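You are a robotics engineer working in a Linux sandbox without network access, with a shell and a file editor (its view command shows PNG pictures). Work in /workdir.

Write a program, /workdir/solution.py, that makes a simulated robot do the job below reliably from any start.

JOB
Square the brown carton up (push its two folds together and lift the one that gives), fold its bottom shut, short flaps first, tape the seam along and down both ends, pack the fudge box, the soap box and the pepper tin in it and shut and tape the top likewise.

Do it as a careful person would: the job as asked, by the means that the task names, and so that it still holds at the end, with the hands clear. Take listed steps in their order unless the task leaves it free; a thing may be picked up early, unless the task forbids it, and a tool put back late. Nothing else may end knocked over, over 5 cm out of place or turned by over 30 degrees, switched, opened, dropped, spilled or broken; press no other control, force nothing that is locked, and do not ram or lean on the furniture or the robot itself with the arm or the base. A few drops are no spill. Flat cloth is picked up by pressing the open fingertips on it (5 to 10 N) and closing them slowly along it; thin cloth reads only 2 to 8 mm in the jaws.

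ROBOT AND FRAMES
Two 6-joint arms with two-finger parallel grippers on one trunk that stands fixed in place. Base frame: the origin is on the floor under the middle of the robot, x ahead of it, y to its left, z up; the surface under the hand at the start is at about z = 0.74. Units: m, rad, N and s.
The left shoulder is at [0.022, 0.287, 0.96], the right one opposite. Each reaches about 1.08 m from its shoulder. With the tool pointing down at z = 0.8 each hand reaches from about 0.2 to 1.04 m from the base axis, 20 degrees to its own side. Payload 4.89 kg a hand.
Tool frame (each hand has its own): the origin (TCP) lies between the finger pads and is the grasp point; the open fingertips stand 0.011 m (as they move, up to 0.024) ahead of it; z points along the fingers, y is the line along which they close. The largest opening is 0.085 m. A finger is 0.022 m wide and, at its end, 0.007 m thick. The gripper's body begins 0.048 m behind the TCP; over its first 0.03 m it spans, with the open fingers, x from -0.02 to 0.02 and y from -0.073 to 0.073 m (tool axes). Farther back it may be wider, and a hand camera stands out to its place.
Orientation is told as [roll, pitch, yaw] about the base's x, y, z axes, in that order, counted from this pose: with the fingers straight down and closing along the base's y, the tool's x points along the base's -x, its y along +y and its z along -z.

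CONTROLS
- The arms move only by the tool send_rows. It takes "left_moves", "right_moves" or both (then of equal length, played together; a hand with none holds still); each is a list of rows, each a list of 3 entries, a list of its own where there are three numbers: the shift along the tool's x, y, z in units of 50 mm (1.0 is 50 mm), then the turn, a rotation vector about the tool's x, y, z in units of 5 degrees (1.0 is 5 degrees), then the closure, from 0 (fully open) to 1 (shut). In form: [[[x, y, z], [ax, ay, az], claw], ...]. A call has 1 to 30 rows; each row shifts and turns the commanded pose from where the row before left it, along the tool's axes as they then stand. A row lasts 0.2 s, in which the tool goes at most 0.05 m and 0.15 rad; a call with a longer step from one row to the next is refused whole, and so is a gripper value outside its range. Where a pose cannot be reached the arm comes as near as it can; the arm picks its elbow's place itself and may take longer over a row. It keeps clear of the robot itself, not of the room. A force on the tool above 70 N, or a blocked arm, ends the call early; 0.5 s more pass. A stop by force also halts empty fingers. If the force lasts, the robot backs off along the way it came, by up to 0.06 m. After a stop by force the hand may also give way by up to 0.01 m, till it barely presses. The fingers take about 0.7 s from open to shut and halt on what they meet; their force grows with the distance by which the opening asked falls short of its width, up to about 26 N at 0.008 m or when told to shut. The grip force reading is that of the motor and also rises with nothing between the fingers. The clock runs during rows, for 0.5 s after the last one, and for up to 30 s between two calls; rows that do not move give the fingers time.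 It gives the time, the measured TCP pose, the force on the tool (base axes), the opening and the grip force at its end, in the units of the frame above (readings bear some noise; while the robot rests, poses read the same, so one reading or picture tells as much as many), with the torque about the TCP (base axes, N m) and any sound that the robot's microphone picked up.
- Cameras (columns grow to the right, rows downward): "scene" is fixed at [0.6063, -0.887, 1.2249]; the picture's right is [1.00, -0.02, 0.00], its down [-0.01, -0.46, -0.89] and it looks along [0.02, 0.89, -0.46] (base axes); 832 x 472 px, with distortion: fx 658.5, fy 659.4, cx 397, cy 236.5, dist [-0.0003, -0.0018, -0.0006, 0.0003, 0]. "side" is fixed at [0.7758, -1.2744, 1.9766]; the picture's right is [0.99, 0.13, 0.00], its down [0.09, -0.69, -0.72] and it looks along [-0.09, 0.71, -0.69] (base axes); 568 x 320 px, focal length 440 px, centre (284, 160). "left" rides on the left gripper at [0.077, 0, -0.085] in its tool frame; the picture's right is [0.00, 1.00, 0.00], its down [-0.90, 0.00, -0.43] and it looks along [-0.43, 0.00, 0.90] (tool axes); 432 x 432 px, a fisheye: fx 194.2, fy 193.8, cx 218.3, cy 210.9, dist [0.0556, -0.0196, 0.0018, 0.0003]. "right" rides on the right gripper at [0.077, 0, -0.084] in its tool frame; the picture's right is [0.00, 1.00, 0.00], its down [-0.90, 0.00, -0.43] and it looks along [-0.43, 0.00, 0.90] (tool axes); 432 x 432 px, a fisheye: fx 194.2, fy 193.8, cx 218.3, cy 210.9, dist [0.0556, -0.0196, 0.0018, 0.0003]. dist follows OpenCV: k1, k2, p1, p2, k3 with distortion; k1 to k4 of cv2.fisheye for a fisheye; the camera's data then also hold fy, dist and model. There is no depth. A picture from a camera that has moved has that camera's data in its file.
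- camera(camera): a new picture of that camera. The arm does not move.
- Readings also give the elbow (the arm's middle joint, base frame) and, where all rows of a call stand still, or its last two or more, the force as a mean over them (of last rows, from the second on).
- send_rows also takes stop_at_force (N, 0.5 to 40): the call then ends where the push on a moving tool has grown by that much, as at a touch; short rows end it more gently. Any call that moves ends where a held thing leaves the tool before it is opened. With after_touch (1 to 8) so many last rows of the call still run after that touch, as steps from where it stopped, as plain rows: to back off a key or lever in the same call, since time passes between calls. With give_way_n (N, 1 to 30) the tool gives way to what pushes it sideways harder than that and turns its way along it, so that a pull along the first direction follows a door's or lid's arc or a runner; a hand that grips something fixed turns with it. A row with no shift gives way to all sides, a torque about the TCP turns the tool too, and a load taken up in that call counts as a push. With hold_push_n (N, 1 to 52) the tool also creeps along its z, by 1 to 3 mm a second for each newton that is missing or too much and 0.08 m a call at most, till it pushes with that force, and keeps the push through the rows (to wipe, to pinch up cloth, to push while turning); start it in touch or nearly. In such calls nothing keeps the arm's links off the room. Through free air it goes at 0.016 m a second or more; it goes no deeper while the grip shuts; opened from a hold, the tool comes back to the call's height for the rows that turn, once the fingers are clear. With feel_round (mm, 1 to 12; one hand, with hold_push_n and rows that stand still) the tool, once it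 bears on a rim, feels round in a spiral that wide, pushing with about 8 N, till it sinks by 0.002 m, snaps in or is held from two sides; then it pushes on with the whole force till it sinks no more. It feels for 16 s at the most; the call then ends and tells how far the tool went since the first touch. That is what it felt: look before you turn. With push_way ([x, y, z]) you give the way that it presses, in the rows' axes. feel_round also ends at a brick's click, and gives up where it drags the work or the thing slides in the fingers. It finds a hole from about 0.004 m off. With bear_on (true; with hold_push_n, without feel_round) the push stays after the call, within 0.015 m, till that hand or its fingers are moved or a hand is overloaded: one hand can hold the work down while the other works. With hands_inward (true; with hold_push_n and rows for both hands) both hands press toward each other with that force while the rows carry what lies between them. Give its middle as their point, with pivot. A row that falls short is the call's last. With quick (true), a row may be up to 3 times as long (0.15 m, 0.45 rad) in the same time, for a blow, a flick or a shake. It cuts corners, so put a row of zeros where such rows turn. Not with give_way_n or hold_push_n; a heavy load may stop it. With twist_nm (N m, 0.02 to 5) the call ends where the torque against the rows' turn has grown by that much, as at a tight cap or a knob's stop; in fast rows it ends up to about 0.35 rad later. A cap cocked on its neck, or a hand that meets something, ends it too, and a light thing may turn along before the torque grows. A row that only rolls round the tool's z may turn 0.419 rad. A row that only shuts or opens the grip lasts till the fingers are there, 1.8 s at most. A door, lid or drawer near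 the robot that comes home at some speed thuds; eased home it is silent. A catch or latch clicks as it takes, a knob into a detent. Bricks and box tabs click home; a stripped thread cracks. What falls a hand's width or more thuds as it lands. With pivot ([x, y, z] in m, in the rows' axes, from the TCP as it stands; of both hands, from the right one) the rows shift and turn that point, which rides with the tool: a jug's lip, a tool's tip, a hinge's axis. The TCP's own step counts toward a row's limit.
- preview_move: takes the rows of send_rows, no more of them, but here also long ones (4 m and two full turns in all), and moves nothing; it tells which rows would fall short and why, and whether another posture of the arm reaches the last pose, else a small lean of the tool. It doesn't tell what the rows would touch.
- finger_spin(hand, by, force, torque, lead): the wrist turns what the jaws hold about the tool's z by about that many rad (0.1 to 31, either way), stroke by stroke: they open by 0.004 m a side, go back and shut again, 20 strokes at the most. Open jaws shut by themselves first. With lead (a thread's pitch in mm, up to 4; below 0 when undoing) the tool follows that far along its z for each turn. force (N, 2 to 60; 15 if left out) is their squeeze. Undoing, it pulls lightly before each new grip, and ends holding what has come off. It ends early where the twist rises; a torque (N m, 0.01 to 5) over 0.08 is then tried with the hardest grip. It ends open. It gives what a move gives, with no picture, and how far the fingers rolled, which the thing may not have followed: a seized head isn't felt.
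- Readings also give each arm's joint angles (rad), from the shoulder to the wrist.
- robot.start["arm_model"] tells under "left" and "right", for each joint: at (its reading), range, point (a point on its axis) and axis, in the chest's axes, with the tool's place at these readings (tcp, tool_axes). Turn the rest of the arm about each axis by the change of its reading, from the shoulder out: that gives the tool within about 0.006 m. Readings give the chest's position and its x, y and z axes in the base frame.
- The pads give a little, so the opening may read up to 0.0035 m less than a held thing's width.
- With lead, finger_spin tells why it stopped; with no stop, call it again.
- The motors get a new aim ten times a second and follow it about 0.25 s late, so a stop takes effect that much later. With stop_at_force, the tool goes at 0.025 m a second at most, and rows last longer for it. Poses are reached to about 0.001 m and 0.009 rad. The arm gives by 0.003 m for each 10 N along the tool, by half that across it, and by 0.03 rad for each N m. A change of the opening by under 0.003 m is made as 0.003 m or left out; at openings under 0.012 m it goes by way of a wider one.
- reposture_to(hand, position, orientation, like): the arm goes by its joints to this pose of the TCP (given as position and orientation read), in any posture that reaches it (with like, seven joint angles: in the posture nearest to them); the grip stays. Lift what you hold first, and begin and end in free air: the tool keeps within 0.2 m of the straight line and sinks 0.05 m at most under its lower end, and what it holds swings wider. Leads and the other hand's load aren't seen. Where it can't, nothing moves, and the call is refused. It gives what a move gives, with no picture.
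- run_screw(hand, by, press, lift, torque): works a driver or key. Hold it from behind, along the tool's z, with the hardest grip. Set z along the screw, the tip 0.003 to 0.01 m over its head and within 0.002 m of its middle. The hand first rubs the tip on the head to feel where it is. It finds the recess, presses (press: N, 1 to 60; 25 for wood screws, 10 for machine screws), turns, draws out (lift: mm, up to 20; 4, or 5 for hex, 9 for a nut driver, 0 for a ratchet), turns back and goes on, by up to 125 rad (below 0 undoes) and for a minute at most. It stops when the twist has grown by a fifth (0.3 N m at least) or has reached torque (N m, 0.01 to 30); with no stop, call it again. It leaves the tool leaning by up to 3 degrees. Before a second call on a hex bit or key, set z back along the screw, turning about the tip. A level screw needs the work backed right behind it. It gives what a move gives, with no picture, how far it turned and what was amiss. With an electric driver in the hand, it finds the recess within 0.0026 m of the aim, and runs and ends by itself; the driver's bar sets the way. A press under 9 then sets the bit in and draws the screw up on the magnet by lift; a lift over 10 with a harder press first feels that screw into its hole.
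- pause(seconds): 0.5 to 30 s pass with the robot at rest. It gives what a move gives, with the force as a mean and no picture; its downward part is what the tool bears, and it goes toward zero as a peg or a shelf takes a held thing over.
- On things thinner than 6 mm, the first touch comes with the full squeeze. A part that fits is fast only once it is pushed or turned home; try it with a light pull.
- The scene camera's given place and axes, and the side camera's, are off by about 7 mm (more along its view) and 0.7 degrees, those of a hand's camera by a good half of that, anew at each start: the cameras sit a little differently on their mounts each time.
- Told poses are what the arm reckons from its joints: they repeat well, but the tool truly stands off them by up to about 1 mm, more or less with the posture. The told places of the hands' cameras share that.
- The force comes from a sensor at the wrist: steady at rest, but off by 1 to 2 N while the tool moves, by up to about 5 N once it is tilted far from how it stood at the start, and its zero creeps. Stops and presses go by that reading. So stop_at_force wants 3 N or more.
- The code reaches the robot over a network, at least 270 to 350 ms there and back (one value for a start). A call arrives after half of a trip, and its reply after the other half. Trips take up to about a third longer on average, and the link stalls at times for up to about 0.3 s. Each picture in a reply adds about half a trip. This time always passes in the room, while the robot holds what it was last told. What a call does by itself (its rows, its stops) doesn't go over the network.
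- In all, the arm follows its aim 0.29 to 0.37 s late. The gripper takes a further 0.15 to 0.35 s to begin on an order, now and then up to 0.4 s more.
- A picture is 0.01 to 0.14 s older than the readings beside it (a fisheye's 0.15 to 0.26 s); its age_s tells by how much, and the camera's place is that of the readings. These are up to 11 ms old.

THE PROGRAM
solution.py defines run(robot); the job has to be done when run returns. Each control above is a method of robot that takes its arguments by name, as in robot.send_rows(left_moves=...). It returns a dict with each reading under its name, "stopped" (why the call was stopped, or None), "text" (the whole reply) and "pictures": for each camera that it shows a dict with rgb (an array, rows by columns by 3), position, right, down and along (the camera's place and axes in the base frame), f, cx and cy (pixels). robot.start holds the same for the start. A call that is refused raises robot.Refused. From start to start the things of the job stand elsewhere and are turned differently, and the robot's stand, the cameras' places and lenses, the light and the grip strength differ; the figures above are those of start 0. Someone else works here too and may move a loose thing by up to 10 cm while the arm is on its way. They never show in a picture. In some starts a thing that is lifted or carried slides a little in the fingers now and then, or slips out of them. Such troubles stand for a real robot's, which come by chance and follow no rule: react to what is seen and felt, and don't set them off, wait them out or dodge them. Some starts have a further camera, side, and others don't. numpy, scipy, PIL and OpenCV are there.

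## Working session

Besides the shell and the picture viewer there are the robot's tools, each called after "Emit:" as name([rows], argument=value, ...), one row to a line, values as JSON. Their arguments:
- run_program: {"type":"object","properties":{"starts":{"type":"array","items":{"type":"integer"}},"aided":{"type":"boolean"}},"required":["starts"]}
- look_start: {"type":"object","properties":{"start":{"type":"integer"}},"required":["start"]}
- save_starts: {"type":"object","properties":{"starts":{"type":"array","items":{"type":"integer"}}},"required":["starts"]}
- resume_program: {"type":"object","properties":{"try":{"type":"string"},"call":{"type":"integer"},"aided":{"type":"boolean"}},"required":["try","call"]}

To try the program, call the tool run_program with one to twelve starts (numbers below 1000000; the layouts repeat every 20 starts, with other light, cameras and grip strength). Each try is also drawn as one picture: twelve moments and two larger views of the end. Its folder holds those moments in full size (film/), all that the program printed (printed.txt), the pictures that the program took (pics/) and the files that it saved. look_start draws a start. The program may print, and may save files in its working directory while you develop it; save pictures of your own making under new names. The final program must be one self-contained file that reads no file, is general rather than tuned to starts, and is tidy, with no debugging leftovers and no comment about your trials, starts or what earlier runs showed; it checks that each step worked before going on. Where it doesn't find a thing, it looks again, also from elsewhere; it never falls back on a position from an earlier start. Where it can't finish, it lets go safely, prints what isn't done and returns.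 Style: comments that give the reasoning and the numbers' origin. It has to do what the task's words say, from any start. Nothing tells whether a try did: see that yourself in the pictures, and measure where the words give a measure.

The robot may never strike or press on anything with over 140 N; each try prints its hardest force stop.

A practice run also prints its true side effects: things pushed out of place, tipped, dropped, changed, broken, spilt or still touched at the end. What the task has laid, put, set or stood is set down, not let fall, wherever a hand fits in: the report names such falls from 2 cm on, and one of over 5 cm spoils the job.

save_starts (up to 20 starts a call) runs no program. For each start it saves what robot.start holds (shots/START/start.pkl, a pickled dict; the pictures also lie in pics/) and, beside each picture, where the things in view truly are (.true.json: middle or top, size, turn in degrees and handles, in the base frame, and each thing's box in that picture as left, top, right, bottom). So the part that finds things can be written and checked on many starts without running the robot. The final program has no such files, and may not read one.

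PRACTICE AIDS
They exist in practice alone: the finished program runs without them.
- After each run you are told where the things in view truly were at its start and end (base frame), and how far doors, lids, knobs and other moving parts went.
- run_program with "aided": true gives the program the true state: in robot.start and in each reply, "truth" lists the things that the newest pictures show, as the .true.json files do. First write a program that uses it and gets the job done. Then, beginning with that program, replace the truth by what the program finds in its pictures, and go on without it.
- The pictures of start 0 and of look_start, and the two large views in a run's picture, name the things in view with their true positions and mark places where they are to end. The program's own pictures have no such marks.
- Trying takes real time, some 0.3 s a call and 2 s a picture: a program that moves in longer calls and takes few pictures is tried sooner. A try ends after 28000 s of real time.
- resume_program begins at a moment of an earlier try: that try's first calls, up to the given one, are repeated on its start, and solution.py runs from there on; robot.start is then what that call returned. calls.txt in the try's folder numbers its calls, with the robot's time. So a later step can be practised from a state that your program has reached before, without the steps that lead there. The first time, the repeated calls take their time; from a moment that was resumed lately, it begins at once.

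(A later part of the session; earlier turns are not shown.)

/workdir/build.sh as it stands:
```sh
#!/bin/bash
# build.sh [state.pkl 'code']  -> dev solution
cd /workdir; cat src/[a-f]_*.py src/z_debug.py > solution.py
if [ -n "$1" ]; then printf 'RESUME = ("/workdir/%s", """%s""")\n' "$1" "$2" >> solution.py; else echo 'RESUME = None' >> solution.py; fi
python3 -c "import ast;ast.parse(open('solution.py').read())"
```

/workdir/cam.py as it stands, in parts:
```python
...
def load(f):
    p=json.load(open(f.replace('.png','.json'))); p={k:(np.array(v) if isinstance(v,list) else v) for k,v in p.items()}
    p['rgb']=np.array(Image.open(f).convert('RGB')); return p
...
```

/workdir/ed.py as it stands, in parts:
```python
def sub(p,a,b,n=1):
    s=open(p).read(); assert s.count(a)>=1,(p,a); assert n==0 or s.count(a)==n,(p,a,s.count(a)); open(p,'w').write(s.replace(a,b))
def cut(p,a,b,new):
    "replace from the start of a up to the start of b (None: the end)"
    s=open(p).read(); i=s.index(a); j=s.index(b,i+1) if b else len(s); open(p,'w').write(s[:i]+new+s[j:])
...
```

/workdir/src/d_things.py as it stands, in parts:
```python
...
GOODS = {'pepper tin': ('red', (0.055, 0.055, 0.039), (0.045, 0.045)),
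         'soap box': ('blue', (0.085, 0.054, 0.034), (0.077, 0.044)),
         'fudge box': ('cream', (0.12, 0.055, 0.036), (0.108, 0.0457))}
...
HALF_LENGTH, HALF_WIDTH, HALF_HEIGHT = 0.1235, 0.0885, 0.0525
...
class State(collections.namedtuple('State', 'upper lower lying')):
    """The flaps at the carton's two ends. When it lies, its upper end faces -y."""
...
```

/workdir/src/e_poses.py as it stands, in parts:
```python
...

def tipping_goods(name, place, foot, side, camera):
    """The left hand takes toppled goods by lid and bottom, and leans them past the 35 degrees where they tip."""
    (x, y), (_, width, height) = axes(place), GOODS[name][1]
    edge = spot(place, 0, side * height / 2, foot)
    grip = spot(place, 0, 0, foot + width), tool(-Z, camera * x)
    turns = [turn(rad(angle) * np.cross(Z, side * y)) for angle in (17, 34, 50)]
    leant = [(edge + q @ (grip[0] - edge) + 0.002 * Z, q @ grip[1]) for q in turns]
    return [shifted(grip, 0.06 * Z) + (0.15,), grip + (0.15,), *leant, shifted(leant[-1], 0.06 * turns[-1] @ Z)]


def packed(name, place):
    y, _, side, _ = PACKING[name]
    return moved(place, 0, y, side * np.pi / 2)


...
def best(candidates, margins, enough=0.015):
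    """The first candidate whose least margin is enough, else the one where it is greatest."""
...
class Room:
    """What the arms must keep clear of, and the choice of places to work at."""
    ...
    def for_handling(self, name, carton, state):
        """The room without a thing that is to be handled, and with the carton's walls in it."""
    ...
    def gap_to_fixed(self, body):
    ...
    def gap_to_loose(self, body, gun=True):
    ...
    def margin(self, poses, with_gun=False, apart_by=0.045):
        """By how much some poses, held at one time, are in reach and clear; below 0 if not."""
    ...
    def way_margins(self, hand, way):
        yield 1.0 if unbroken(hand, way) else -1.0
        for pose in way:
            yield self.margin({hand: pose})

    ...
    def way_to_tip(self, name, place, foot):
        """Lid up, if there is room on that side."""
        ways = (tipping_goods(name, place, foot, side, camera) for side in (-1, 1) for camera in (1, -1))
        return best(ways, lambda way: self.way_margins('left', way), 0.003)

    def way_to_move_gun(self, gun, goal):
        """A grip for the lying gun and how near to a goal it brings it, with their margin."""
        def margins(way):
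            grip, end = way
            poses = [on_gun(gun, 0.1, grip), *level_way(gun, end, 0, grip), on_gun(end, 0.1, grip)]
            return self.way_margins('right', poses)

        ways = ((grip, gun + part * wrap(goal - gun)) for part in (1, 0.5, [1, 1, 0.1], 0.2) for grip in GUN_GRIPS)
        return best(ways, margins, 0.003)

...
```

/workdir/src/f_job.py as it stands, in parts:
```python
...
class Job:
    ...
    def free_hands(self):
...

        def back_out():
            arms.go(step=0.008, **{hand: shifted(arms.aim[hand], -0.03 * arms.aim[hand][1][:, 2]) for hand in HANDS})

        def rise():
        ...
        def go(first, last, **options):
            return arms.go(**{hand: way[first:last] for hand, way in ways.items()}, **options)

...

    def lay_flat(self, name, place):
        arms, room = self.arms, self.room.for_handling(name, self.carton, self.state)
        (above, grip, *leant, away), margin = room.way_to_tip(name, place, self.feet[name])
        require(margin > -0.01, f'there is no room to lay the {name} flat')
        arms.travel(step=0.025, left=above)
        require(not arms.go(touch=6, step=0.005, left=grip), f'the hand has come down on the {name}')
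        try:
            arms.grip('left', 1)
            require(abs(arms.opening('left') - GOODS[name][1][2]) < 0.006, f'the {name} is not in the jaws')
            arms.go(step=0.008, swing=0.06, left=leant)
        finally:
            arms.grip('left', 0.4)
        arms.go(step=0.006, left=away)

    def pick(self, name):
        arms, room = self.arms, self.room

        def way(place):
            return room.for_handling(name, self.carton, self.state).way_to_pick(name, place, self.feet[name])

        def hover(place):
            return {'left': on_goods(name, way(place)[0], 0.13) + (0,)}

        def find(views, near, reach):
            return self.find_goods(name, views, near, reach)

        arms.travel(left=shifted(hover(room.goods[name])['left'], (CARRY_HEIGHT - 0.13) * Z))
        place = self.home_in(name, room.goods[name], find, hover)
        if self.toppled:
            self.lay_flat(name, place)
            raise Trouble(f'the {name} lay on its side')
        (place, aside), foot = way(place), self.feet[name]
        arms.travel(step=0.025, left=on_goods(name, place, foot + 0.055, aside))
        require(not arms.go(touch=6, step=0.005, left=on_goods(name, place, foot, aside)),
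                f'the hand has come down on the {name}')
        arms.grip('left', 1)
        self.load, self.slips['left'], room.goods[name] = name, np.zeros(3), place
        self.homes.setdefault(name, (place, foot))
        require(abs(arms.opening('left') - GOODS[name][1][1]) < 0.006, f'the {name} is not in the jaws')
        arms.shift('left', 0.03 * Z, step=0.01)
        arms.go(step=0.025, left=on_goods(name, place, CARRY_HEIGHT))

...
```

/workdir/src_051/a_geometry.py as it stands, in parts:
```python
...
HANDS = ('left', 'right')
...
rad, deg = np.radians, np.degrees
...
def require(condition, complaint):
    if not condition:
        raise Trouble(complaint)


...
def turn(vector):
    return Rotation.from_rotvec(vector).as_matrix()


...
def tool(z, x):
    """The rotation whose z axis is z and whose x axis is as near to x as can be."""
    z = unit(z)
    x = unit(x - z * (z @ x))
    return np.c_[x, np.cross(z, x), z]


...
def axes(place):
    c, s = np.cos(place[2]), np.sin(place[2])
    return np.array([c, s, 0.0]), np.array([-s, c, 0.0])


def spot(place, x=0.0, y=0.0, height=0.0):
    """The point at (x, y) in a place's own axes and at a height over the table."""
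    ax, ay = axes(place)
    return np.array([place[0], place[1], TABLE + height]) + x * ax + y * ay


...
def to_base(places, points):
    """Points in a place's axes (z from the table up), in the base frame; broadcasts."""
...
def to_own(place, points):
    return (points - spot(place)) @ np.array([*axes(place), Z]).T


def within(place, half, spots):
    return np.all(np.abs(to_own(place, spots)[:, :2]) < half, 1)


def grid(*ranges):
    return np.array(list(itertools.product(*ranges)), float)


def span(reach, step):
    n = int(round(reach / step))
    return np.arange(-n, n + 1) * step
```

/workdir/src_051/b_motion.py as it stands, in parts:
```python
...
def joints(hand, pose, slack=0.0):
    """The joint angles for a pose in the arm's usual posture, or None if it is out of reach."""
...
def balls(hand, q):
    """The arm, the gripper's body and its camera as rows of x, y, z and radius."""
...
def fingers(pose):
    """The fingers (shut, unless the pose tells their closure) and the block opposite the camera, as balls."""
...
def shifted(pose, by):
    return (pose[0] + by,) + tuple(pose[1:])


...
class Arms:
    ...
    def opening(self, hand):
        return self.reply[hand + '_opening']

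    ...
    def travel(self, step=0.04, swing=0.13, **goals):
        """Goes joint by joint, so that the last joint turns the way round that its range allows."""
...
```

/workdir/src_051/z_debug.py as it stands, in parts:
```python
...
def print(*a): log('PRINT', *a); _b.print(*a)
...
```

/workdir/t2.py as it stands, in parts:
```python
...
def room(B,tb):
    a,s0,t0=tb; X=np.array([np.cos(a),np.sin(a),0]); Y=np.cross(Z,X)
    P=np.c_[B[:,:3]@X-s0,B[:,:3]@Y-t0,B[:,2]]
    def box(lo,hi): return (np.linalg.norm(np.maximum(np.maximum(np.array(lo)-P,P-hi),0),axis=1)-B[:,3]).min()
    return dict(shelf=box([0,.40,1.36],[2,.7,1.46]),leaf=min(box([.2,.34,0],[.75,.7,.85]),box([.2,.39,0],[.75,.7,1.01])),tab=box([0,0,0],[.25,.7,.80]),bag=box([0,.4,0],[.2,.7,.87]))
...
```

```bash
cd /workdir; sed -n 110,207p src/b_motion.py; grep -n "def out_of_the_way" -A10 src/e_poses.py; grep -n "def surveying" -A22 src/e_poses.py
```

```text
        self.closure = {hand: 0.0 for hand in HANDS}
        self.heard = ''

    def pose(self, hand):
        angles = self.reply[hand + '_orientation']
        return (np.array(self.reply[hand + '_position'], float),
                Rotation.from_euler('xyz', angles).as_matrix() @ np.diag([-1.0, 1, -1]))

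    def force(self, hand):
        return np.array(self.reply[hand + '_ft_force'], float)

    def opening(self, hand):
        return self.reply[hand + '_opening']

    def rest(self, seconds=0.5):
        self.reply = self.robot.pause(seconds=seconds)

    def send(self, paths, touch):
        call = {'stop_at_force': touch} if touch else {}
        for hand, path in paths.items():
            rows = call[hand + '_moves'] = []
            for point in path:
                p, r = self.aim[hand]
                self.aim[hand] = tuple(point[:2])
                self.closure[hand] = float(point[2]) if len(point) > 2 else self.closure[hand]
                rows.append([(r.T @ (point[0] - p) / 0.05).tolist(), (deg(rotvec(r.T @ point[1])) / 5).tolist(),
                             self.closure[hand]])
        try:
            self.reply = self.robot.send_rows(**call)
        except self.robot.Refused as refusal:
            raise Trouble(f'a move is refused ({refusal})')
        self.heard += ' '.join(line for line in self.reply['text'].split('\n') if 'heard' in line)
        return self.reply['stopped'] or 'out of reach' * ('out of reach' in self.reply['text'])

    def play(self, paths, touch=None):
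        """Sends waypoints, one row each. With touch (N), tells whether something was touched."""
        count, done, halts = max(map(len, paths.values())), 0, 0
        while done < count:
            part, before = {hand: path[done:done + 30] for hand, path in paths.items()}, dict(self.aim)
            try:
                stopped = self.send(part, touch)
            except Trouble:
                self.aim = before
                raise
            if not stopped:
                done += 30
                continue
            # A stop makes the measured pose the commanded one, in both arms.
            self.aim.update({hand: self.pose(hand) for hand in (HANDS if self.reply['stopped'] else paths)})
            if 'left the tool' not in stopped:
                require(touch and self.reply['stopped'] and 'limit' not in stopped, f'a move ended early ({stopped})')
                return True
            halts += 1
            holding = any(f'{hand} hand' in stopped and self.closure[hand] == 1 for hand in HANDS)
            require(halts <= 6 and not holding, 'what the hand held has left it')
            # Open fingers have merely left some card. Both arms take up their aims, and so their push, again.
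            done += int(np.argmin(sum(np.array([apart(self.aim[hand], point, 0.05, 0.15) for point in path])
                                      for hand, path in part.items())))
            paths = {hand: paths.get(hand, [before[hand]] * count) for hand in HANDS}
        return False

    def go(self, step=0.04, swing=0.13, touch=None, **routes):
        """Straight lines through waypoints, both hands in time with each other."""
        routes = {hand: route if isinstance(route, list) else [route] for hand, route in routes.items()}
        here, paths = dict(self.aim), {hand: [] for hand in routes}
        for k in range(max(map(len, routes.values()))):
            there = {hand: route[min(k, len(route) - 1)] for hand, route in routes.items()}
            n = int(max(apart(here[hand], there[hand], step, swing) for hand in routes)) + 1
            for hand in routes:
                paths[hand] += [between(here[hand], there[hand], (i + 1) / n) + tuple(there[hand][2:])
                                for i in range(n)]
            here = there
        return self.play(paths, touch)

    def shift(self, hand, by, **options):
        return self.go(**{hand: shifted(self.aim[hand], by)}, **options)

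    def grip(self, hand, closure):
        self.play({hand: [self.aim[hand] + (closure,)]})

    def travel(self, step=0.04, swing=0.13, **goals):
        """Goes joint by joint, so that the last joint turns the way round that its range allows."""
        ends = {hand: (joints(hand, self.aim[hand], 0.1), joints(hand, goal)) for hand, goal in goals.items()}
        require(all(q is not None for pair in ends.values() for q in pair), 'a place is out of reach')
        n, over = 2, 2.0
        while over > 1:
            paths = {hand: [links(hand, q)[0] + tuple(goals[hand][2:]) for q in np.linspace(*pair, n + 1)]
                     for hand, pair in ends.items()}
            over = max(apart(a, b, step, swing) for path in paths.values() for a, b in zip(path, path[1:]))
            n = max(n + 1, int(n * over))
        for path in paths.values():
            floor = min(path[0][0][2], path[-1][0][2])      # turning joints would let the hand dip
            path[:] = [shifted(pose, max(0, floor - pose[0][2]) * Z) for pose in path]
        poses = [{**self.aim, **dict(zip(paths, step))} for step in zip(*paths.values())]
        angles = ([(hand, joints(hand, pose[hand])) for hand in HANDS] for pose in poses)
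        gaps = [gap(*(balls(*arm) for arm in arms)) for arms in angles if all(q is not None for _, q in arms)]
        require(min(gaps, default=1) >= min([0.015] + gaps[:1]), 'the arms would meet')
        self.play({hand: path[1:] for hand, path in paths.items()})
135:def out_of_the_way(place, level):
136-    """The left hand while the gun goes by."""
137-    return beside_tape(place, level, 0.05, -0.02, 0.12)
138-
139-
140-# In the gun's own axes, from the middle of its width: the grip and the roller's axle.
141-# Gripped at 45 degrees, it can be picked up lying and used nose down.
142-GUN_GRIP = np.array([-0.052, -0.017, 0.002]), tool(EX - Z, EX + Z), 1.0
143-# Where that grip is out of reach, another one slides the gun. A hand that leans 27 degrees across
144-# the handle reaches 0.1 m farther; its jaws stay 0.033 m apart, or they would tip the gun.
145-GUN_GRIPS = [GUN_GRIP] + [(GUN_GRIP[0] + [-0.01, 0.01 * across, 0.016 * abs(across)],
456:    def surveying(self):
457-        """Each camera over its half of the table, at three turns and tilts of the wrist."""
458-        for tilt, bearing, roll in ((22, -40, -25), (22, 40, 25), (10, 0, 0)):
459-            options = ({hand: vantage(hand, spot(self.table, x, y), 0.35, tilt, bearing, roll)
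460-                        for hand, x in zip(HANDS, (0.24, 0.66))} for y in (0.18, 0.14, 0.1, 0.06))
461-            yield best(options, lambda poses: [self.margin(poses)])[0]
462-
463-    def way_to_pick(self, name, place, foot):
464-        """The turn of the hand, and how far aside of the middle it comes down, so that it has room."""
465-        def margins(way):
466-            for height in (foot, foot + 0.06, CARRY_HEIGHT):
467-                yield self.margin({'left': on_goods(name, way[0], height, way[1]) + (0,)})
468-
469-        turns = span(np.pi, np.pi / 6) if name == 'pepper tin' else [0, np.pi]
470-        outward = unit(spot(place) - SHOULDER['left'])
471-        places = sorted((moved(place, yaw=yaw) for yaw in turns), key=lambda p: axes(p)[0] @ outward)
472-        return best(((p, aside) for aside in (0, -0.009, 0.009) for p in places), margins, 0.008)[0]
473-
474-    def way_to_tip(self, name, place, foot):
475-        """Lid up, if there is room on that side."""
476-        ways = (tipping_goods(name, place, foot, side, camera) for side in (-1, 1) for camera in (1, -1))
477-        return best(ways, lambda way: self.way_margins('left', way), 0.003)
478-
```

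```bash
cd /workdir; sed -n 272,291p src/e_poses.py; sed -n 336,362p src/e_poses.py; cat > e2.py <<'EOF'
from ed import *
sub(F,"""            arms.go(step=0.008, **{hand: shifted(arms.aim[hand], -0.03 * arms.aim[hand][1][:, 2]) for hand in HANDS})
""","""            arms.go(step=0.008, **{hand: backed_out(hand) for hand in HANDS})
""")
sub(F,"""        def back_out():
""","""        def backed_out(hand):
            poses = (shifted(arms.aim[hand], -by * arms.aim[hand][1][:, 2]) for by in (0.03, 0.015, 0))
            return best(poses, lambda pose: [self.room.margin({hand: pose})], 0)[0]

        def back_out():
""")
EOF
python3 e2.py; time timeout 560 python3 -u mock.py 0 1 2 3 4 5 6 7 17 2>&1 | tail -70
```

```text
def best(candidates, margins, enough=0.015):
    """The first candidate whose least margin is enough, else the one where it is greatest."""
    choice, top = None, -np.inf
    for candidate in candidates:
        least = np.inf
        for margin in margins(candidate):
            least = min(least, margin)
            if least <= top:
                break
        if least > top:
            choice, top = candidate, least
        if top >= enough:
            break
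    return choice, top


def nearest_first(places, place):
    # A radian moves the carton's ends by about 0.2 m.
    return places[np.argsort(norm(wrap(places - place) * [1, 1, 0.2]))]

    def margin(self, poses, with_gun=False, apart_by=0.045):
        """By how much some poses, held at one time, are in reach and clear; below 0 if not."""
        margins, bodies = [], {}
        for hand, pose in poses.items():
            q = joints(hand, pose)
            if q is None:
                return -1.0
            bodies[hand] = balls(hand, q)
            if hand == 'right' and with_gun:
                bodies[hand] = np.vstack([bodies[hand], gun_balls(pose)[:-2]])
            # A wrist that comes within 0.16 m of its own shoulder's column is stopped.
            margins.append(gap(bodies[hand][14:], np.array([[*SHOULDER[hand] - h * Z, 0.11] for h in (0, 0.08)])))
            # A tenth of a radian to a stretched arm or a joint's end counts as a centimetre.
            margins += [0.1 * min(q[2] - 0.25, (q - JOINT_MIN).min(), (JOINT_MAX - q).min()),
                        self.gap_to_fixed(bodies[hand]) - 0.01,
                        self.gap_to_loose(np.vstack([bodies[hand], fingers(pose)]), not with_gun) + 0.003]
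        if len(bodies) == 2:
            margins.append(gap(*bodies.values()) - apart_by)
        return min(margins)

    def way_margins(self, hand, way):
        yield 1.0 if unbroken(hand, way) else -1.0
        for pose in way:
            yield self.margin({hand: pose})

    def standing_margins(self, place, half_width=HALF_WIDTH, half_length=HALF_LENGTH):
        rim = to_base(place, grid(span(half_length, half_length / 8), span(half_width, half_width / 6), [0.02]))
 0 850s carries 3 cpu 10
 1 874s carries 4 cpu 12
 2 876s carries 4 cpu 10
 3 873s carries 4 cpu 11
 4 879s carries 4 cpu 12
 5 874s carries 4 cpu 12
 6 946s carries 6 cpu 21
    release_gun:478<put_gun_back:599<spy_gun:448 B right joint 1
    back_out:41<free_hands:53<recover_gun:507 B right joint 1
    rise:44<free_hands:53<recover_gun:507 B right joint 2
    release_gun:478<put_gun_back:599<spy_gun:448 T right joint 1
    back_out:41<free_hands:53<recover_gun:507 T right joint 1
    rise:44<free_hands:53<recover_gun:507 T right joint 2
 7 855s carries 4 cpu 10
      left fixed ball 24 -22
 17 877s carries 4 cpu 12
      left fixed ball 24 -12
real	1m51.584s
user	1m50.996s
sys	0m0.142s
```

```bash
cd /workdir; ls runs/051_start300/state_3*.pkl; grep -v "   roll" runs/051_start300/log.txt | cut -c1-170 | awk '$2>=335 && $2<=366'; ./build.sh runs/051_start300/state_349.pkl "self.attempt(self.pack,'pepper tin',tries=8); self.attempt(self.pack,'soap box',tries=8)"; grep -n "PACKING = " -B3 -A4 src/*.py
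```

```text
runs/051_start300/state_307.pkl
runs/051_start300/state_332.pkl
runs/051_start300/state_346.pkl
runs/051_start300/state_349.pkl
runs/051_start300/state_381.pkl
runs/051_start300/state_384.pkl
 713 336 find_carton<pack carton 0.53 moved [-1 1 0.5] err [-2 -0 0.4] 
 721 340 pick<pack pepper tin [0.72] True 0.009 moved [-1 1 0.0] err [-1 -1 36.3]
 734 346   ! pack ['heard: thud', 'stopped in row 9 (left hand): the held thing left the tool; the commanded pose is now the measured one']
 736 346 PRINT pack, try 1: what the hand held has left it
 743 349 >> pack pepper tin
 748 353 find_carton<pack carton 0.53 moved [-0 0 0.1] err [-2 0 0.5] 
 756 357 pick<pack pepper tin [0.42] True 0.0 moved [-116 39 0.0] err [-0 -0 -10.7]
 760 360 pick<pack pepper tin [0.26] False 0.0 moved [2 0 0.0] err [-3 0 -10.7]
 765 363 pick<pack pepper tin [0.58] True 0.0 moved [23 -5 0.0] err [-22 9 -10.7]
 770 366 pick<pack pepper tin [0.28] False 0.0 moved [-21 4 0.0] err [-2 2 -10.7]
src/e_poses.py-240-# 0.154 m wide over its camera and has to pass between long flaps 0.166 m apart: leant by
src/e_poses.py-241-# 15 degrees it is narrower, and it has 9 mm to either side with its TCP 0.043 m off the middle.
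src/e_poses.py-242-FLOOR, PACKING_LEAN = 0.004, 15
src/e_poses.py:243:PACKING = {'fudge box': (0.0, FLOOR, 1, -0.043),
src/e_poses.py-244-           'soap box': (-0.036, 0.04, 1, -0.007),
src/e_poses.py-245-           'pepper tin': (0.043, 0.04, -1, 0.0)}
src/e_poses.py-246-CARRY_HEIGHT = 0.22     # of their feet, 30 mm over the open flaps
src/e_poses.py-247-
```

```bash
cd /workdir; ./build.sh runs/051_start300/state_349.pkl "self.attempt(self.pack,'pepper tin',tries=8)"; tail -3 solution.py
```

```text
    except Exception as e:
        log('FAILED', repr(e), '' if isinstance(e, Trouble) else _tb.format_exc()[-900:]); _b.print('FAILED', repr(e))
RESUME = ("/workdir/runs/051_start300/state_349.pkl", """self.attempt(self.pack,'pepper tin',tries=8)""")
```

Emit:
resume_program(try="051_start300", call=349, aided=true)

```text
start 300: the program ran to its end; ended at 938 s after 94 calls; force stops 0; side effects: none; picture: runs/052_start300/film.png
truly, at the start (base frame, m): brown carton middle [0.611, -0.115, 0.742], turned -37.0 degrees; fudge box middle [0.351, -0.02, 0.767], turned -36.0 degrees; brown carton inside top [0.585, -0.151, 0.828], turned -37.0 degrees; soap box middle [0.415, 0.07, 0.766], turned -36.0 degrees; pepper tin middle [0.479, 0.16, 0.768], turned -36.0 degrees; brown carton back bottom flap middle [0.69, -0.292, 0.752], turned to 0.0 degrees (shut 90.0, open 0.0); brown carton right bottom flap middle [0.721, -0.31, 0.745], turned to -0.0 degrees (shut 90.0, open 0.0); brown carton back wall middle [0.747, -0.218, 0.752], turned to 178.0 degrees (shut 90.0, open 0.0); brown carton right wall middle [0.775, -0.239, 0.745], turned to 2.0 degrees (shut 90.0, open 0.0); brown carton front bottom flap middle [0.555, -0.19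, 0.742], turned to 0.0 degrees (shut 90.0, open 0.0); open gear bag middle [0.619, 0.315, 0.794]; brown carton left bottom flap middle [0.529, -0.166, 0.749], turned to 0.0 degrees (shut 90.0, open 0.0); narrow board middle [0.415, 0.07, 0.744], turned -36.0 degrees; brown carton back top flap middle [0.803, -0.143, 0.752], turned to 0.0 degrees (shut 90.0, open 0.0); red tape gun middle [0.869, -0.36, 0.769], turned 36.0 degrees; brown carton left wall middle [0.583, -0.094, 0.749], turned to 2.0 degrees (shut 90.0, open 0.0)
truly, at the end (base frame, m): brown carton middle [0.618, -0.087, 0.792], turned -30.0 degrees; fudge box middle [0.574, -0.162, 0.762], turned -119.0 degrees; brown carton inside top [0.575, -0.162, 0.748], turned -30.0 degrees; soap box middle [0.555, -0.194, 0.797], turned -119.0 degrees; pepper tin middle [0.559, 0.068, 0.768], turned -19.0 degrees; brown carton left top flap middle [0.47, -0.102, 0.882], turned to 1.3 degrees (shut 90.0, open 0.0); brown carton front top flap middle [0.618, -0.087, 0.886], turned to 0.6 degrees (shut 90.0, open 0.0); brown carton right top flap middle [0.68, -0.222, 0.882], turned to 1.4 degrees (shut 90.0, open 0.0); brown carton left wall middle [0.469, -0.102, 0.792], turned to 89.8 degrees (shut 90.0, open 0.0); brown carton back top flap middle [0.532, -0.237, 0.886], turned to 0.7 degrees (shut 90.0, open 0.0); red tape gun middle [0.871, -0.381, 0.769], turned 38.0 degrees; brown carton right wall middle [0.681, -0.223, 0.792], turned to 89.8 degrees (shut 90.0, open 0.0); brown carton left bottom flap middle [0.507, -0.123, 0.746], turned to 89.8 degrees (shut 90.0, open 0.0); brown carton front bottom flap middle [0.597, -0.124, 0.742], turned to 90.1 degrees (shut 90.0, open 0.0); brown carton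 back wall middle [0.532, -0.238, 0.792], turned to 90.2 degrees (shut 90.0, open 0.0); narrow board middle [0.415, 0.07, 0.744], turned -36.0 degrees
truly, parts that move: brown carton back bottom flap turns from 90 (shut) to 0 (open) degrees: 0 at the start, 0 to 90.3 on the way, 90.1 at the end; brown carton right bottom flap turns from 90 (shut) to 0 (open) degrees: -0 at the start, -0 to 155.9 on the way, 90.4 at the end; brown carton back wall turns from 90 (shut) to 0 (open) degrees: 178 at the start, 46.9 to 178 on the way, 90.2 at the end; brown carton right wall turns from 90 (shut) to 0 (open) degrees: 2 at the start, 2 to 133.1 on the way, 89.8 at the end; brown carton front bottom flap turns from 90 (shut) to 0 (open) degrees: 0 at the start, 0 to 90.3 on the way, 90.1 at the end; brown carton left bottom flap turns from 90 (shut) to 0 (open) degrees: 0 at the start, 0 to 145.3 on the way, 89.8 at the end; brown carton back top flap turns from 90 (shut) to 0 (open) degrees: 0 at the start, 0 to 0.9 on the way, 0.7 at the end; brown carton left wall turns from 90 (shut) to 0 (open) degrees: 2 at the start, 2 to 133.1 on the way, 89.8 at the end
pack, try 1: there is no room to lay the pepper tin flat
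pack, try 2: there is no room to lay the pepper tin flat
pack, try 3: there is no room to lay the pepper tin flat
pack, try 4: there is no room to lay the pepper tin flat
pack, try 5: there is no room to lay the pepper tin flat
pack, try 6: there is no room to lay the pepper tin flat
pack, try 7: there is no room to lay the pepper tin flat
pack, try 8: there is no room to lay the pepper tin flat
FAILED Trouble('there is no room to lay the pepper tin flat')
```

```bash
cd /workdir; grep -v "   roll" runs/052_start300/log.txt | cut -c1-170 | head -30; ls runs/052_start300/ | head -30
```

```text
 743 349 >> pack pepper tin
 748 353 find_carton<pack carton 0.53 moved [0 0 0.0] err [-2 -0 0.5] 
 756 357 pick<pack pepper tin [0.42 0.45] True 0.0 moved [-116 39 0.0] err [-0 -0 -10.7]
 761 360 pick<pack pepper tin [0.22 0.58] True 0.0 moved [-0 -2 12.4] err [1 2 1.7]
 766 363 pick<pack pepper tin [0.25 0.65] True 0.0 moved [0 -0 -0.4] err [1 2 1.3]
 766 363 PRINT pack, try 1: there is no room to lay the pepper tin flat
 775 366 >> pack pepper tin
 780 370 find_carton<pack carton 0.55 moved [-0 -0 0.1] err [-2 -0 0.6] 
 789 374 pick<pack pepper tin [0.31 0.64] True 0.0 moved [-0 0 -0.5] err [1 1 0.8]
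 789 374 PRINT pack, try 2: there is no room to lay the pepper tin flat
 798 377 >> pack pepper tin
 803 381 find_carton<pack carton 0.53 moved [0 -0 0.0] err [-2 -0 0.6] 
 812 385 pick<pack pepper tin [0.26 0.65] True 0.0 moved [0 -0 0.2] err [1 2 1.0]
 812 385 PRINT pack, try 3: there is no room to lay the pepper tin flat
 821 388 >> pack pepper tin
 827 392 find_carton<pack carton 0.54 moved [0 0 -0.0] err [-2 -0 0.5] 
 835 396 pick<pack pepper tin [0.29 0.63] True 0.0 moved [-0 0 1.4] err [1 2 2.4]
 835 396 PRINT pack, try 4: there is no room to lay the pepper tin flat
 844 399 >> pack pepper tin
 850 403 find_carton<pack carton 0.53 moved [-0 0 -0.2] err [-2 0 0.3] 
 858 407 pick<pack pepper tin [0.24 0.64] True 0.0 moved [0 -0 -1.9] err [0 2 0.5]
 858 407 PRINT pack, try 5: there is no room to lay the pepper tin flat
 868 410 >> pack pepper tin
 873 414 find_carton<pack carton 0.54 moved [-0 -0 0.3] err [-2 -0 0.6] 
 882 418 pick<pack pepper tin [0.25 0.65] True 0.0 moved [-1 -0 1.7] err [1 2 2.2]
 882 418 PRINT pack, try 6: there is no room to lay the pepper tin flat
 892 421 >> pack pepper tin
 897 425 find_carton<pack carton 0.52 moved [0 0 -0.1] err [-2 0 0.6] 
 905 429 pick<pack pepper tin [0.27 0.63] True 0.0 moved [1 0 -1.9] err [0 2 0.3]
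 905 429 PRINT pack, try 7: there is no room to lay the pepper tin flat
calls.txt
film
film.png
log.txt
pics
printed.txt
seen.pkl
solution.py
state_349.pkl
state_363.pkl
state_366.pkl
state_374.pkl
state_377.pkl
state_385.pkl
state_388.pkl
state_396.pkl
state_399.pkl
state_407.pkl
state_410.pkl
state_418.pkl
state_421.pkl
state_429.pkl
state_432.pkl
state_440.pkl
```

View /workdir/runs/052_start300/film.png

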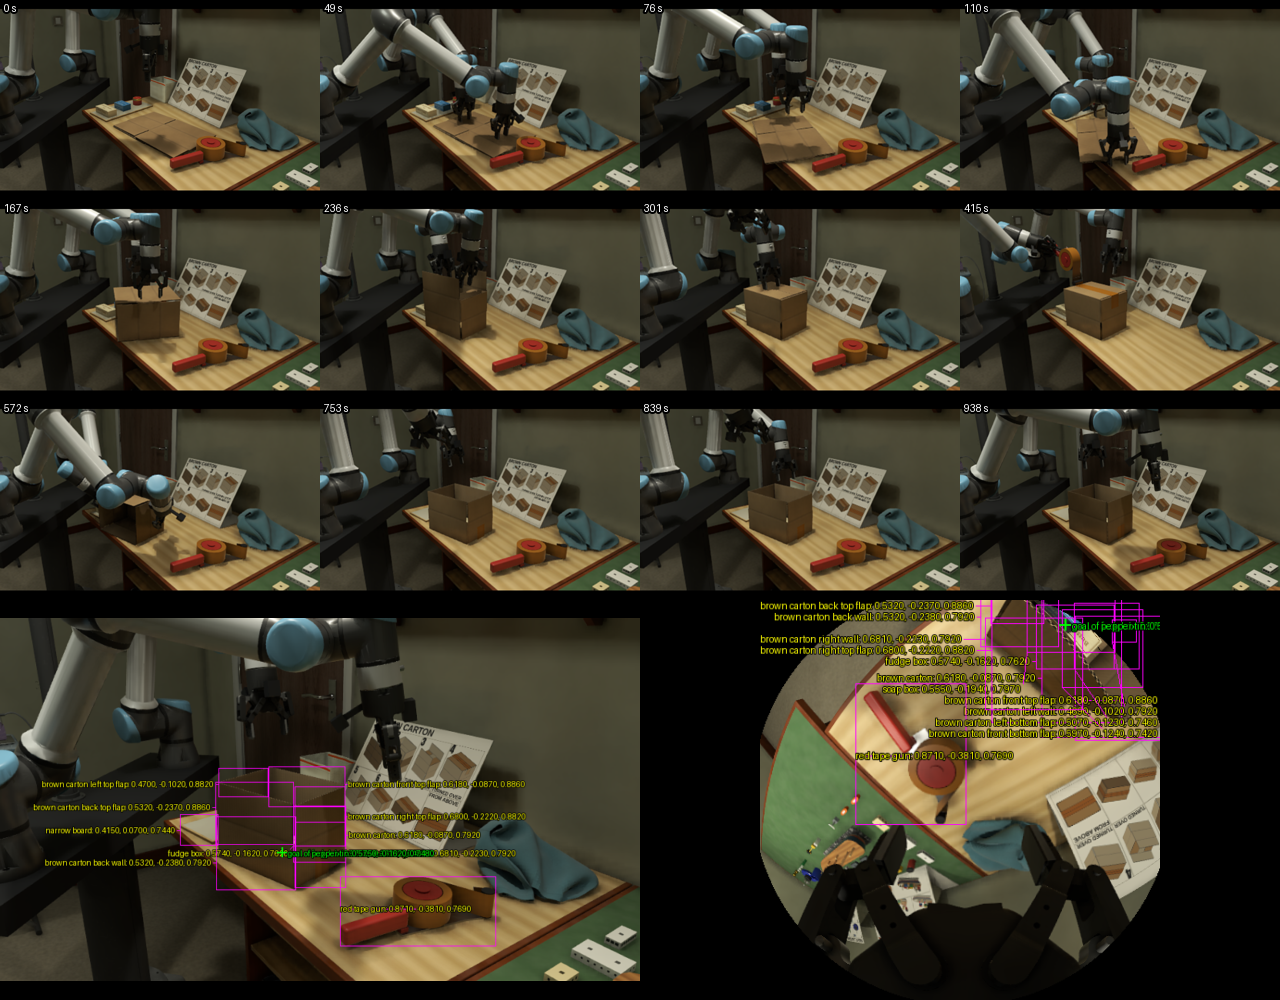

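```bash
cd /workdir; cat > t53.py <<'EOF'
from vt import *
st=pickle.load(open('runs/052_start300/state_366.pkl','rb'))
room=Room(None); room.__dict__.update(st['room']); carton=st['carton']; state=State(*st['state'])
name='pepper tin'; place=room.goods[name]; r=room.for_handling(name,carton,state)
print('table',room.table,'depth',room.depth,'tin in table',to_own(room.table,spot(place)),deg(place[2]-room.table[2]),'in carton',to_own(carton,spot(place)),'carton',to_own(room.table,spot(carton)),deg(carton[2]-room.table[2]), 'board', to_own(room.board,spot(place)))
for side in (-1,1):
  for cam in (1,-1):
    w=tipping_goods(name,place,0,side,cam)
    print(side,cam,np.round(list(r.way_margins('left',w)),3))
    for p in w:
        q=joints('left',p)
        if q is None: print('    none'); continue
        b=balls('left',q); bf=np.vstack([b,fingers(p)])
        fx=[r.gap_to_fixed(x[None]) for x in b]; lo=[r.gap_to_loose(x[None]) for x in bf]
        print('    fixed %.3f ball %d loose %.3f ball %d'%(min(fx),np.argmin(fx),min(lo),np.argmin(lo)), to_own(room.table,b[np.argmin(fx),:3]))
EOF
python3 t53.py; sed -n 225,254p src/e_poses.py; ls runs/052_start300/pics | head -12
```

```text
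table [ 0.2    0.028 -0.786] depth 0.4450000000000002 tin in table [0.225 0.283 0.   ] 207.31279533035402 in carton [-0.125  0.195  0.   ] carton [0.398 0.13  0.   ] 15.779436097481057 board [-0.118 -0.104  0.   ]
-1 1 [ 1.     0.04   0.037  0.045  0.019 -0.034 -0.029]
    fixed 0.100 ball 32 loose 0.037 ball 30 [0.204 0.323 0.175]
    fixed 0.090 ball 30 loose 0.034 ball 36 [0.246 0.243 0.115]
    fixed 0.063 ball 32 loose 0.042 ball 36 [0.19  0.352 0.105]
    fixed 0.029 ball 27 loose 0.039 ball 36 [0.171 0.387 0.181]
    fixed -0.024 ball 27 loose 0.032 ball 36 [0.151 0.428 0.147]
    fixed -0.019 ball 32 loose 0.068 ball 36 [0.147 0.434 0.095]
-1 -1 [-1.    -1.    -1.    -1.     0.014 -0.034 -0.029]
    none
    none
    none
    fixed 0.024 ball 29 loose 0.039 ball 33 [0.256 0.391 0.129]
    fixed -0.024 ball 27 loose 0.032 ball 33 [0.151 0.428 0.147]
    fixed -0.019 ball 30 loose 0.068 ball 33 [0.147 0.434 0.095]
1 1 [ 1.     0.04   0.037  0.007 -0.034 -0.018 -0.019]
    fixed 0.100 ball 32 loose 0.037 ball 30 [0.204 0.323 0.175]
    fixed 0.090 ball 30 loose 0.034 ball 36 [0.246 0.243 0.115]
    fixed 0.080 ball 30 loose 0.004 ball 27 [0.261 0.215 0.105]
    fixed 0.058 ball 30 loose -0.037 ball 27 [0.273 0.19  0.083]
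    fixed 0.031 ball 30 loose -0.021 ball 28 [0.282 0.173 0.056]
    fixed 0.070 ball 30 loose -0.022 ball 32 [0.303 0.132 0.095]
1 -1 [-1.    -1.    -1.     0.007 -0.034 -0.018 -0.019]
    none
    none
    fixed 0.080 ball 32 loose 0.004 ball 27 [0.261 0.215 0.105]
    fixed 0.058 ball 32 loose -0.037 ball 27 [0.273 0.19  0.083]
    fixed 0.031 ball 32 loose -0.021 ball 28 [0.282 0.173 0.056]
    fixed 0.070 ball 32 loose -0.022 ball 30 [0.303 0.132 0.095]
# the two edges through the air, AIR off the card, and the tape bends round them behind it.
WALL_X, TOP_Z, LEG_Z, AIR = HALF_LENGTH + 0.012, HALF_HEIGHT + 0.012, -0.0125, 0.007
UP_THE_END = [(WALL_X, z, NOSE_START) for z in (LEG_Z, 0.005, 0.025, 0.042)]
ONTO_THE_TOP = [(x, TOP_Z, NOSE_START) for x in (0.116, 0.1, 0.08, 0.06)]
ALONG_THE_TOP = [(x, TOP_Z, nose) for x, nose in ((0.04, -10), (0.015, -10), (-0.01, -3), (-0.035, 8), (-0.06, 21),
                                                  (-0.085, 35), (-0.103, 47), (-0.116, 54))]
DOWN_THE_END = [(-WALL_X, z, NOSE_END) for z in (0.042, 0.025, 0.005, LEG_Z)]
ROUND_THE_EDGE = np.array([(WALL_X + AIR, 0.044), (WALL_X + AIR, TOP_Z - 0.003), (WALL_X - 0.003, TOP_Z + AIR),
                           (0.116, TOP_Z + AIR)])


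# The short flaps must be bent far down to stay shut, and only a strip 0.07 m wide across
# the carton's middle is out of their way. So the fudge goes on the floor there, and the soap
# and the tin on the fudge. For each: its y in the carton, the height of its foot, the side
# (+y or -y) that the camera is on and how far from its middle it is gripped. The hand is
# 0.154 m wide over its camera and has to pass between long flaps 0.166 m apart: leant by
# 15 degrees it is narrower, and it has 9 mm to either side with its TCP 0.043 m off the middle.
FLOOR, PACKING_LEAN = 0.004, 15
PACKING = {'fudge box': (0.0, FLOOR, 1, -0.043),
           'soap box': (-0.036, 0.04, 1, -0.007),
           'pepper tin': (0.043, 0.04, -1, 0.0)}
CARRY_HEIGHT = 0.22     # of their feet, 30 mm over the open flaps


def on_goods(name, place, foot, aside=0.0):
    """The left hand on one of the goods, its camera on the side of the place's +x."""
    x = axes(place)[0]
    return spot(place, PACKING[name][3], aside, foot + GOODS[name][1][2] - 0.006), tool(-lean(x, PACKING_LEAN), x)


401_left.json
401_left.png
402_right.json
402_right.png
407_left.json
407_left.png
410_left.json
410_left.png
413_left.json
413_left.png
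419_left.json
419_left.png
```

```bash
cd /workdir; cat > e2.py <<'EOF'
from ed import *
cut(E,"def tipping_goods(","def packed(",'''def tipping_goods(name, place, foot, side, camera):
    """The left hand takes toppled goods by lid and bottom, and leans them past the 35 degrees where they tip."""
    (x, y), (_, width, height) = axes(place), GOODS[name][1]
    edge = spot(place, 0, side * height / 2, foot)
    grip = spot(place, 0, 0, foot + width), tool(-Z, camera * x)
    turns = [turn(rad(angle) * np.cross(Z, side * y)) for angle in (0, 17, 34, 50)]
    leant = [(edge + q @ (grip[0] - edge) + 0.002 * Z, q @ grip[1]) for q in turns]
    return [shifted(grip, 0.06 * Z), *leant, shifted(leant[-1], 0.06 * turns[-1] @ Z)]


''')
cut(E,"    def way_to_tip(","    def way_to_move_gun(",'''    def way_to_tip(self, name, lies, home):
        """Toppled goods are turned, where they lie or at their first place, till there is room to tip them lid up."""
        length, width, height = GOODS[name][1]

        def ways():
            for side, (there, foot), turned, camera in itertools.product(
                    (-1, 1), (lies, home), sorted(span(5 * np.pi / 6, np.pi / 6), key=abs), (1, -1)):
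                place = np.r_[there[:2], lies[0][2] + turned]
                above, grip = tipping_goods(name, *lies, side, camera)[:2]
                landed = to_base(place, grid(np.linspace(-1, 1, 3) * (length - width) / 2,
                                             [0, side * (width + height) / 2], [foot + 0.05]))
                yield ([above + (0.15,), shifted(grip, -0.002 * Z) + (0.15,), above,
                        *tipping_goods(name, place, foot, side, camera)], np.c_[landed, np.full(6, 0.6 * width)])

        def margins(way):
            yield min(self.gap_to_loose(way[1]), self.gap_to_fixed(way[1]))
            yield from self.way_margins('left', way[0])

        (way, _), margin = best(ways(), margins, 0.003)
        return way, margin

''')
cut(F,"    def lay_flat(","    def pick(",'''    def lay_flat(self, name, place):
        arms, room = self.arms, self.room.for_handling(name, self.carton, self.state)
        (above, grip, *tipped, away), margin = room.way_to_tip(name, (place, self.feet[name]), self.homes[name])
        require(margin > -0.01, f'there is no room to lay the {name} flat')
        arms.travel(step=0.025, left=above)
        require(not arms.go(touch=6, step=0.005, left=grip), f'the hand has come down on the {name}')
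        try:
            arms.grip('left', 1)
            require(abs(arms.opening('left') - GOODS[name][1][2]) < 0.006, f'the {name} is not in the jaws')
            arms.go(step=0.01, swing=0.08, left=tipped)
            self.room.goods[name] = np.r_[tipped[-1][0][:2], place[2]]
        finally:
            arms.grip('left', 0.4)
        arms.go(step=0.006, left=away)

''')
EOF
python3 e2.py; cat > t53.py <<'EOF'
from vt import *
st=pickle.load(open('runs/052_start300/state_366.pkl','rb'))
room=Room(None); room.__dict__.update(st['room']); carton=st['carton']; state=State(*st['state'])
name='pepper tin'; place=room.goods[name]; r=room.for_handling(name,carton,state)
t=time.time(); w,m=r.way_to_tip(name,(place,0),st['homes'][name]); print(m,time.time()-t)
for p in w: print(to_own(room.table,p[0]), p[1][:,0], p[1][:,2], joints('left',p))
rng=np.random.default_rng(0)
for name in GOODS:
  r=room.for_handling(name,carton,state); out=[]
  for k in range(25):
    a=rng.random(); p=np.r_[st['homes'][name][0][:2]*a+carton[:2]*(1-a)+rng.normal(0,.04,2),rng.random()*6.28]
    if within(carton,[HALF_LENGTH+.035,HALF_WIDTH+.035],p[None])[0]: continue
    t=time.time(); w,m=r.way_to_tip(name,(p,0),st['homes'][name]); out.append((round(m*1e3),round(time.time()-t,1)))
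  print(name,out)
EOF
python3 t53.py; grep -n "def span" -A4 src/a_geometry.py
```

```text
0.008103368450296695 0.02306842803955078
[0.225 0.283 0.115] [-0.953  0.304  0.   ] [-0. -0. -1.] [0.39  0.46  1.781 2.242 1.571 0.081]
[0.225 0.283 0.055] [-0.953  0.304  0.   ] [ 0.  0. -1.] [0.39  0.558 1.821 2.379 1.571 0.081]
[0.225 0.283 0.115] [-0.953  0.304  0.   ] [-0. -0. -1.] [0.39  0.46  1.781 2.242 1.571 0.081]
[0.225 0.283 0.115] [-0.977 -0.213  0.   ] [-0. -0. -1.] [0.39  0.46  1.781 2.242 1.571 0.605]
[0.225 0.283 0.057] [-0.977 -0.213  0.   ] [ 0.  0. -1.] [0.39  0.554 1.82  2.375 1.571 0.605]
[0.211 0.293 0.06 ] [-0.977 -0.213 -0.   ] [ 0.062 -0.286 -0.956] [0.257 0.495 2.014 2.646 1.307 0.49 ]
[0.196 0.302 0.059] [-0.977 -0.213  0.   ] [ 0.119 -0.546 -0.829] [0.108 0.516 2.167 2.893 1.012 0.383]
[0.184 0.31  0.052] [-0.977 -0.213  0.   ] [ 0.163 -0.748 -0.643] [-0.028  0.623  2.258  3.099  0.719  0.286]
[0.145 0.335 0.091] [-0.977 -0.213  0.   ] [ 0.163 -0.748 -0.643] [-0.132  0.452  2.321  2.87   0.702  0.128]
pepper tin [(8, 0.0), (8, 0.0), (-5, 0.2), (8, 0.0), (3, 0.0), (0, 0.2), (8, 0.1), (9, 0.1), (7, 0.0), (8, 0.0), (1, 0.2), (0, 0.2), (8, 0.0), (8, 0.0), (8, 0.0), (8, 0.0), (8, 0.0), (8, 0.1)]
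soap box [(-12, 0.2), (9, 0.0), (4, 0.0), (7, 0.1), (9, 0.0), (9, 0.0), (9, 0.0), (9, 0.0), (9, 0.0), (9, 0.0), (9, 0.0), (9, 0.0), (9, 0.1), (-13, 0.2)]
fudge box [(8, 0.0), (8, 0.1), (14, 0.1), (5, 0.1), (8, 0.0), (8, 0.0), (8, 0.0), (8, 0.0), (8, 0.0), (8, 0.0)]
107:def span(reach, step):
108-    n = int(round(reach / step))
109-    return np.arange(-n, n + 1) * step
```

```bash
cd /workdir; python3 chk.py | grep -v "unused local\|undefined top"; ./build.sh runs/051_start300/state_349.pkl "self.attempt(self.pack,'pepper tin',tries=4)"
```

```text
unused run
```

Emit:
resume_program(try="051_start300", call=349, aided=true)

```text
start 300: the program ran to its end; ended at 915 s after 78 calls; force stops 0; side effects: none; picture: runs/053_start300/film.png
truly, at the start (base frame, m): brown carton middle [0.611, -0.115, 0.742], turned -37.0 degrees; fudge box middle [0.351, -0.02, 0.767], turned -36.0 degrees; brown carton inside top [0.585, -0.151, 0.828], turned -37.0 degrees; soap box middle [0.415, 0.07, 0.766], turned -36.0 degrees; pepper tin middle [0.479, 0.16, 0.768], turned -36.0 degrees; brown carton back bottom flap middle [0.69, -0.292, 0.752], turned to 0.0 degrees (shut 90.0, open 0.0); brown carton right bottom flap middle [0.721, -0.31, 0.745], turned to -0.0 degrees (shut 90.0, open 0.0); brown carton back wall middle [0.747, -0.218, 0.752], turned to 178.0 degrees (shut 90.0, open 0.0); brown carton right wall middle [0.775, -0.239, 0.745], turned to 2.0 degrees (shut 90.0, open 0.0); brown carton front bottom flap middle [0.555, -0.19, 0.742], turned to 0.0 degrees (shut 90.0, open 0.0); open gear bag middle [0.619, 0.315, 0.794]; brown carton left bottom flap middle [0.529, -0.166, 0.749], turned to 0.0 degrees (shut 90.0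, open 0.0); narrow board middle [0.415, 0.07, 0.744], turned -36.0 degrees; brown carton back top flap middle [0.803, -0.143, 0.752], turned to 0.0 degrees (shut 90.0, open 0.0); red tape gun middle [0.869, -0.36, 0.769], turned 36.0 degrees; brown carton left wall middle [0.583, -0.094, 0.749], turned to 2.0 degrees (shut 90.0, open 0.0)
truly, at the end (base frame, m): brown carton middle [0.618, -0.087, 0.792], turned -30.0 degrees; fudge box middle [0.574, -0.162, 0.762], turned -119.0 degrees; soap box middle [0.555, -0.194, 0.796], turned -119.0 degrees; pepper tin middle [0.59, -0.129, 0.799], turned 87.0 degrees; brown carton front top flap middle [0.618, -0.087, 0.886], turned to 0.6 degrees (shut 90.0, open 0.0); brown carton left top flap middle [0.47, -0.102, 0.882], turned to 1.3 degrees (shut 90.0, open 0.0); brown carton back top flap middle [0.532, -0.238, 0.886], turned to -1.4 degrees (shut 90.0, open 0.0); brown carton right top flap middle [0.68, -0.222, 0.882], turned to 1.4 degrees (shut 90.0, open 0.0); brown carton left wall middle [0.469, -0.102, 0.792], turned to 89.8 degrees (shut 90.0, open 0.0); brown carton back wall middle [0.532, -0.238, 0.792], turned to 90.2 degrees (shut 90.0, open 0.0); brown carton right wall middle [0.681, -0.223, 0.792], turned to 89.8 degrees (shut 90.0, open 0.0); brown carton front bottom flap middle [0.597, -0.124, 0.742], turned to 90.1 degrees (shut 90.0, open 0.0); brown carton left bottom flap middle [0.507, -0.123, 0.745], turned to 89.8 degrees (shut 90.0, open 0.0); brown carton right bottom flap middle [0.643, -0.201, 0.746], turned to 90.4 degrees (shut 90.0, open 0.0); brown carton back bottom flap middle [0.554, -0.2, 0.742], turned to 90.0 degrees (shut 90.0, open 0.0); narrow board middle [0.415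, 0.07, 0.744], turned -36.0 degrees
truly, parts that move: brown carton back bottom flap turns from 90 (shut) to 0 (open) degrees: 0 at the start, 0 to 90.1 on the way, 90 at the end; brown carton right bottom flap turns from 90 (shut) to 0 (open) degrees: -0 at the start, -0 to 90.4 on the way, 90.4 at the end; brown carton back wall turns from 90 (shut) to 0 (open) degrees: 178 at the start, 90.2 to 178 on the way, 90.2 at the end; brown carton right wall turns from 90 (shut) to 0 (open) degrees: 2 at the start, 2 to 89.8 on the way, 89.8 at the end; brown carton front bottom flap turns from 90 (shut) to 0 (open) degrees: 0 at the start, 0 to 90.1 on the way, 90.1 at the end; brown carton left bottom flap turns from 90 (shut) to 0 (open) degrees: 0 at the start, 0 to 89.8 on the way, 89.8 at the end; brown carton back top flap turns from 90 (shut) to 0 (open) degrees: 0 at the start, -1.4 to 0.7 on the way, -1.4 at the end; brown carton left wall turns from 90 (shut) to 0 (open) degrees: 2 at the start, 2 to 89.8 on the way, 89.8 at the end
pack, try 1: the pepper tin lay on its side
pack, try 2: the pepper tin has turned in the fingers
DONE
```

```bash
cd /workdir; grep -v "   roll" runs/053_start300/log.txt | cut -c1-170 | head -40; ls runs/053_start300/pics | tr '\n' ' '
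```

```text
 743 349 >> pack pepper tin
 748 353 find_carton<pack carton 0.53 moved [0 0 0.1] err [-2 -0 0.5] 
 756 357 pick<pack pepper tin [0.42 0.5 ] True 0.0 moved [-116 39 0.0] err [0 -0 -10.7]
 761 360 pick<pack pepper tin [0.2  0.57] True 0.0 moved [0 -1 11.0] err [0 1 0.2]
 765 363 pick<pack pepper tin [0.25 0.65] True 0.0 moved [-0 -1 1.7] err [1 2 1.9]
 788 370 PRINT pack, try 1: the pepper tin lay on its side
 796 373 >> pack pepper tin
 802 377 find_carton<pack carton 0.54 moved [0 -1 -0.2] err [-2 -1 0.3] 
 809 381 pick<pack pepper tin [0.56 0.51] True 0.0 moved [-11 5 0.0] err [3 -3 -25.1]
 828 390 find_carton<pack carton 0.56 moved [-2 -2 -0.6] err [-3 -3 -0.3] 
 828 390 check_goods<pack slip 0.40 [-11.6  24.   11.3] true dz dx [-7.  2. -0.]
 828 390 PRINT pack, try 2: the pepper tin has turned in the fingers
 848 396   ! set_down<put_goods_back<free_hands ['touch']
 859 399 >> pack pepper tin
 864 403 find_carton<pack carton 0.54 moved [-0 1 0.1] err [-2 -0 0.4] 
 872 407 pick<pack pepper tin [0.73 0.58] True 0.009 moved [-21 -1 0.0] err [-2 1 -25.7]
 876 410 pick<pack pepper tin [0.74 0.55] True 0.009 moved [-0 0 0.0] err [-1 0 -25.7]
 894 419 find_carton<pack carton 0.57 moved [0 -1 -2.1] err [-2 -1 -1.7] 
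 894 419 check_goods<pack slip 0.55 [ 6.2 -4.7  1. ] true dz dx [ 1. -0.  0.]
 905 422   ! set_down<pack ['touch']
 914 427 find_carton<pack carton 0.55 moved [-0 -1 0.1] err [-2 -1 0.5] 
 914 427 pack pepper tin [0.75 0.59] True 0.04 moved [8 -2 0.0] err [-1 1 -26.3]
 914 427 DONE
402_left.json 402_left.png 403_right.json 403_right.png 407_left.json 407_left.png 410_left.json 410_left.png 413_left.json 413_left.png 427_left.json 427_left.png 428_right.json 428_right.png 432_left.json 432_left.png 441_left.json 441_left.png 442_right.json 442_right.png 454_left.json 454_left.png 455_right.json 455_right.png 460_left.json 460_left.png 463_left.json 463_left.png 471_left.json 471_left.png 472_right.json 472_right.png 479_left.json 479_left.png 480_right.json 480_right.png 
```

```bash
cd /workdir; python3 - <<'EOF'
from PIL import Image
fs=['410_left','413_left','432_left','441_left','463_left','471_left']
im=Image.new('RGB',(432*3,432*2))
for i,f in enumerate(fs): im.paste(Image.open(f'runs/053_start300/pics/{f}.png'),(432*(i%3),432*(i//3)))
im.save('v/a.png')
EOF
```

```text
(no output)
```

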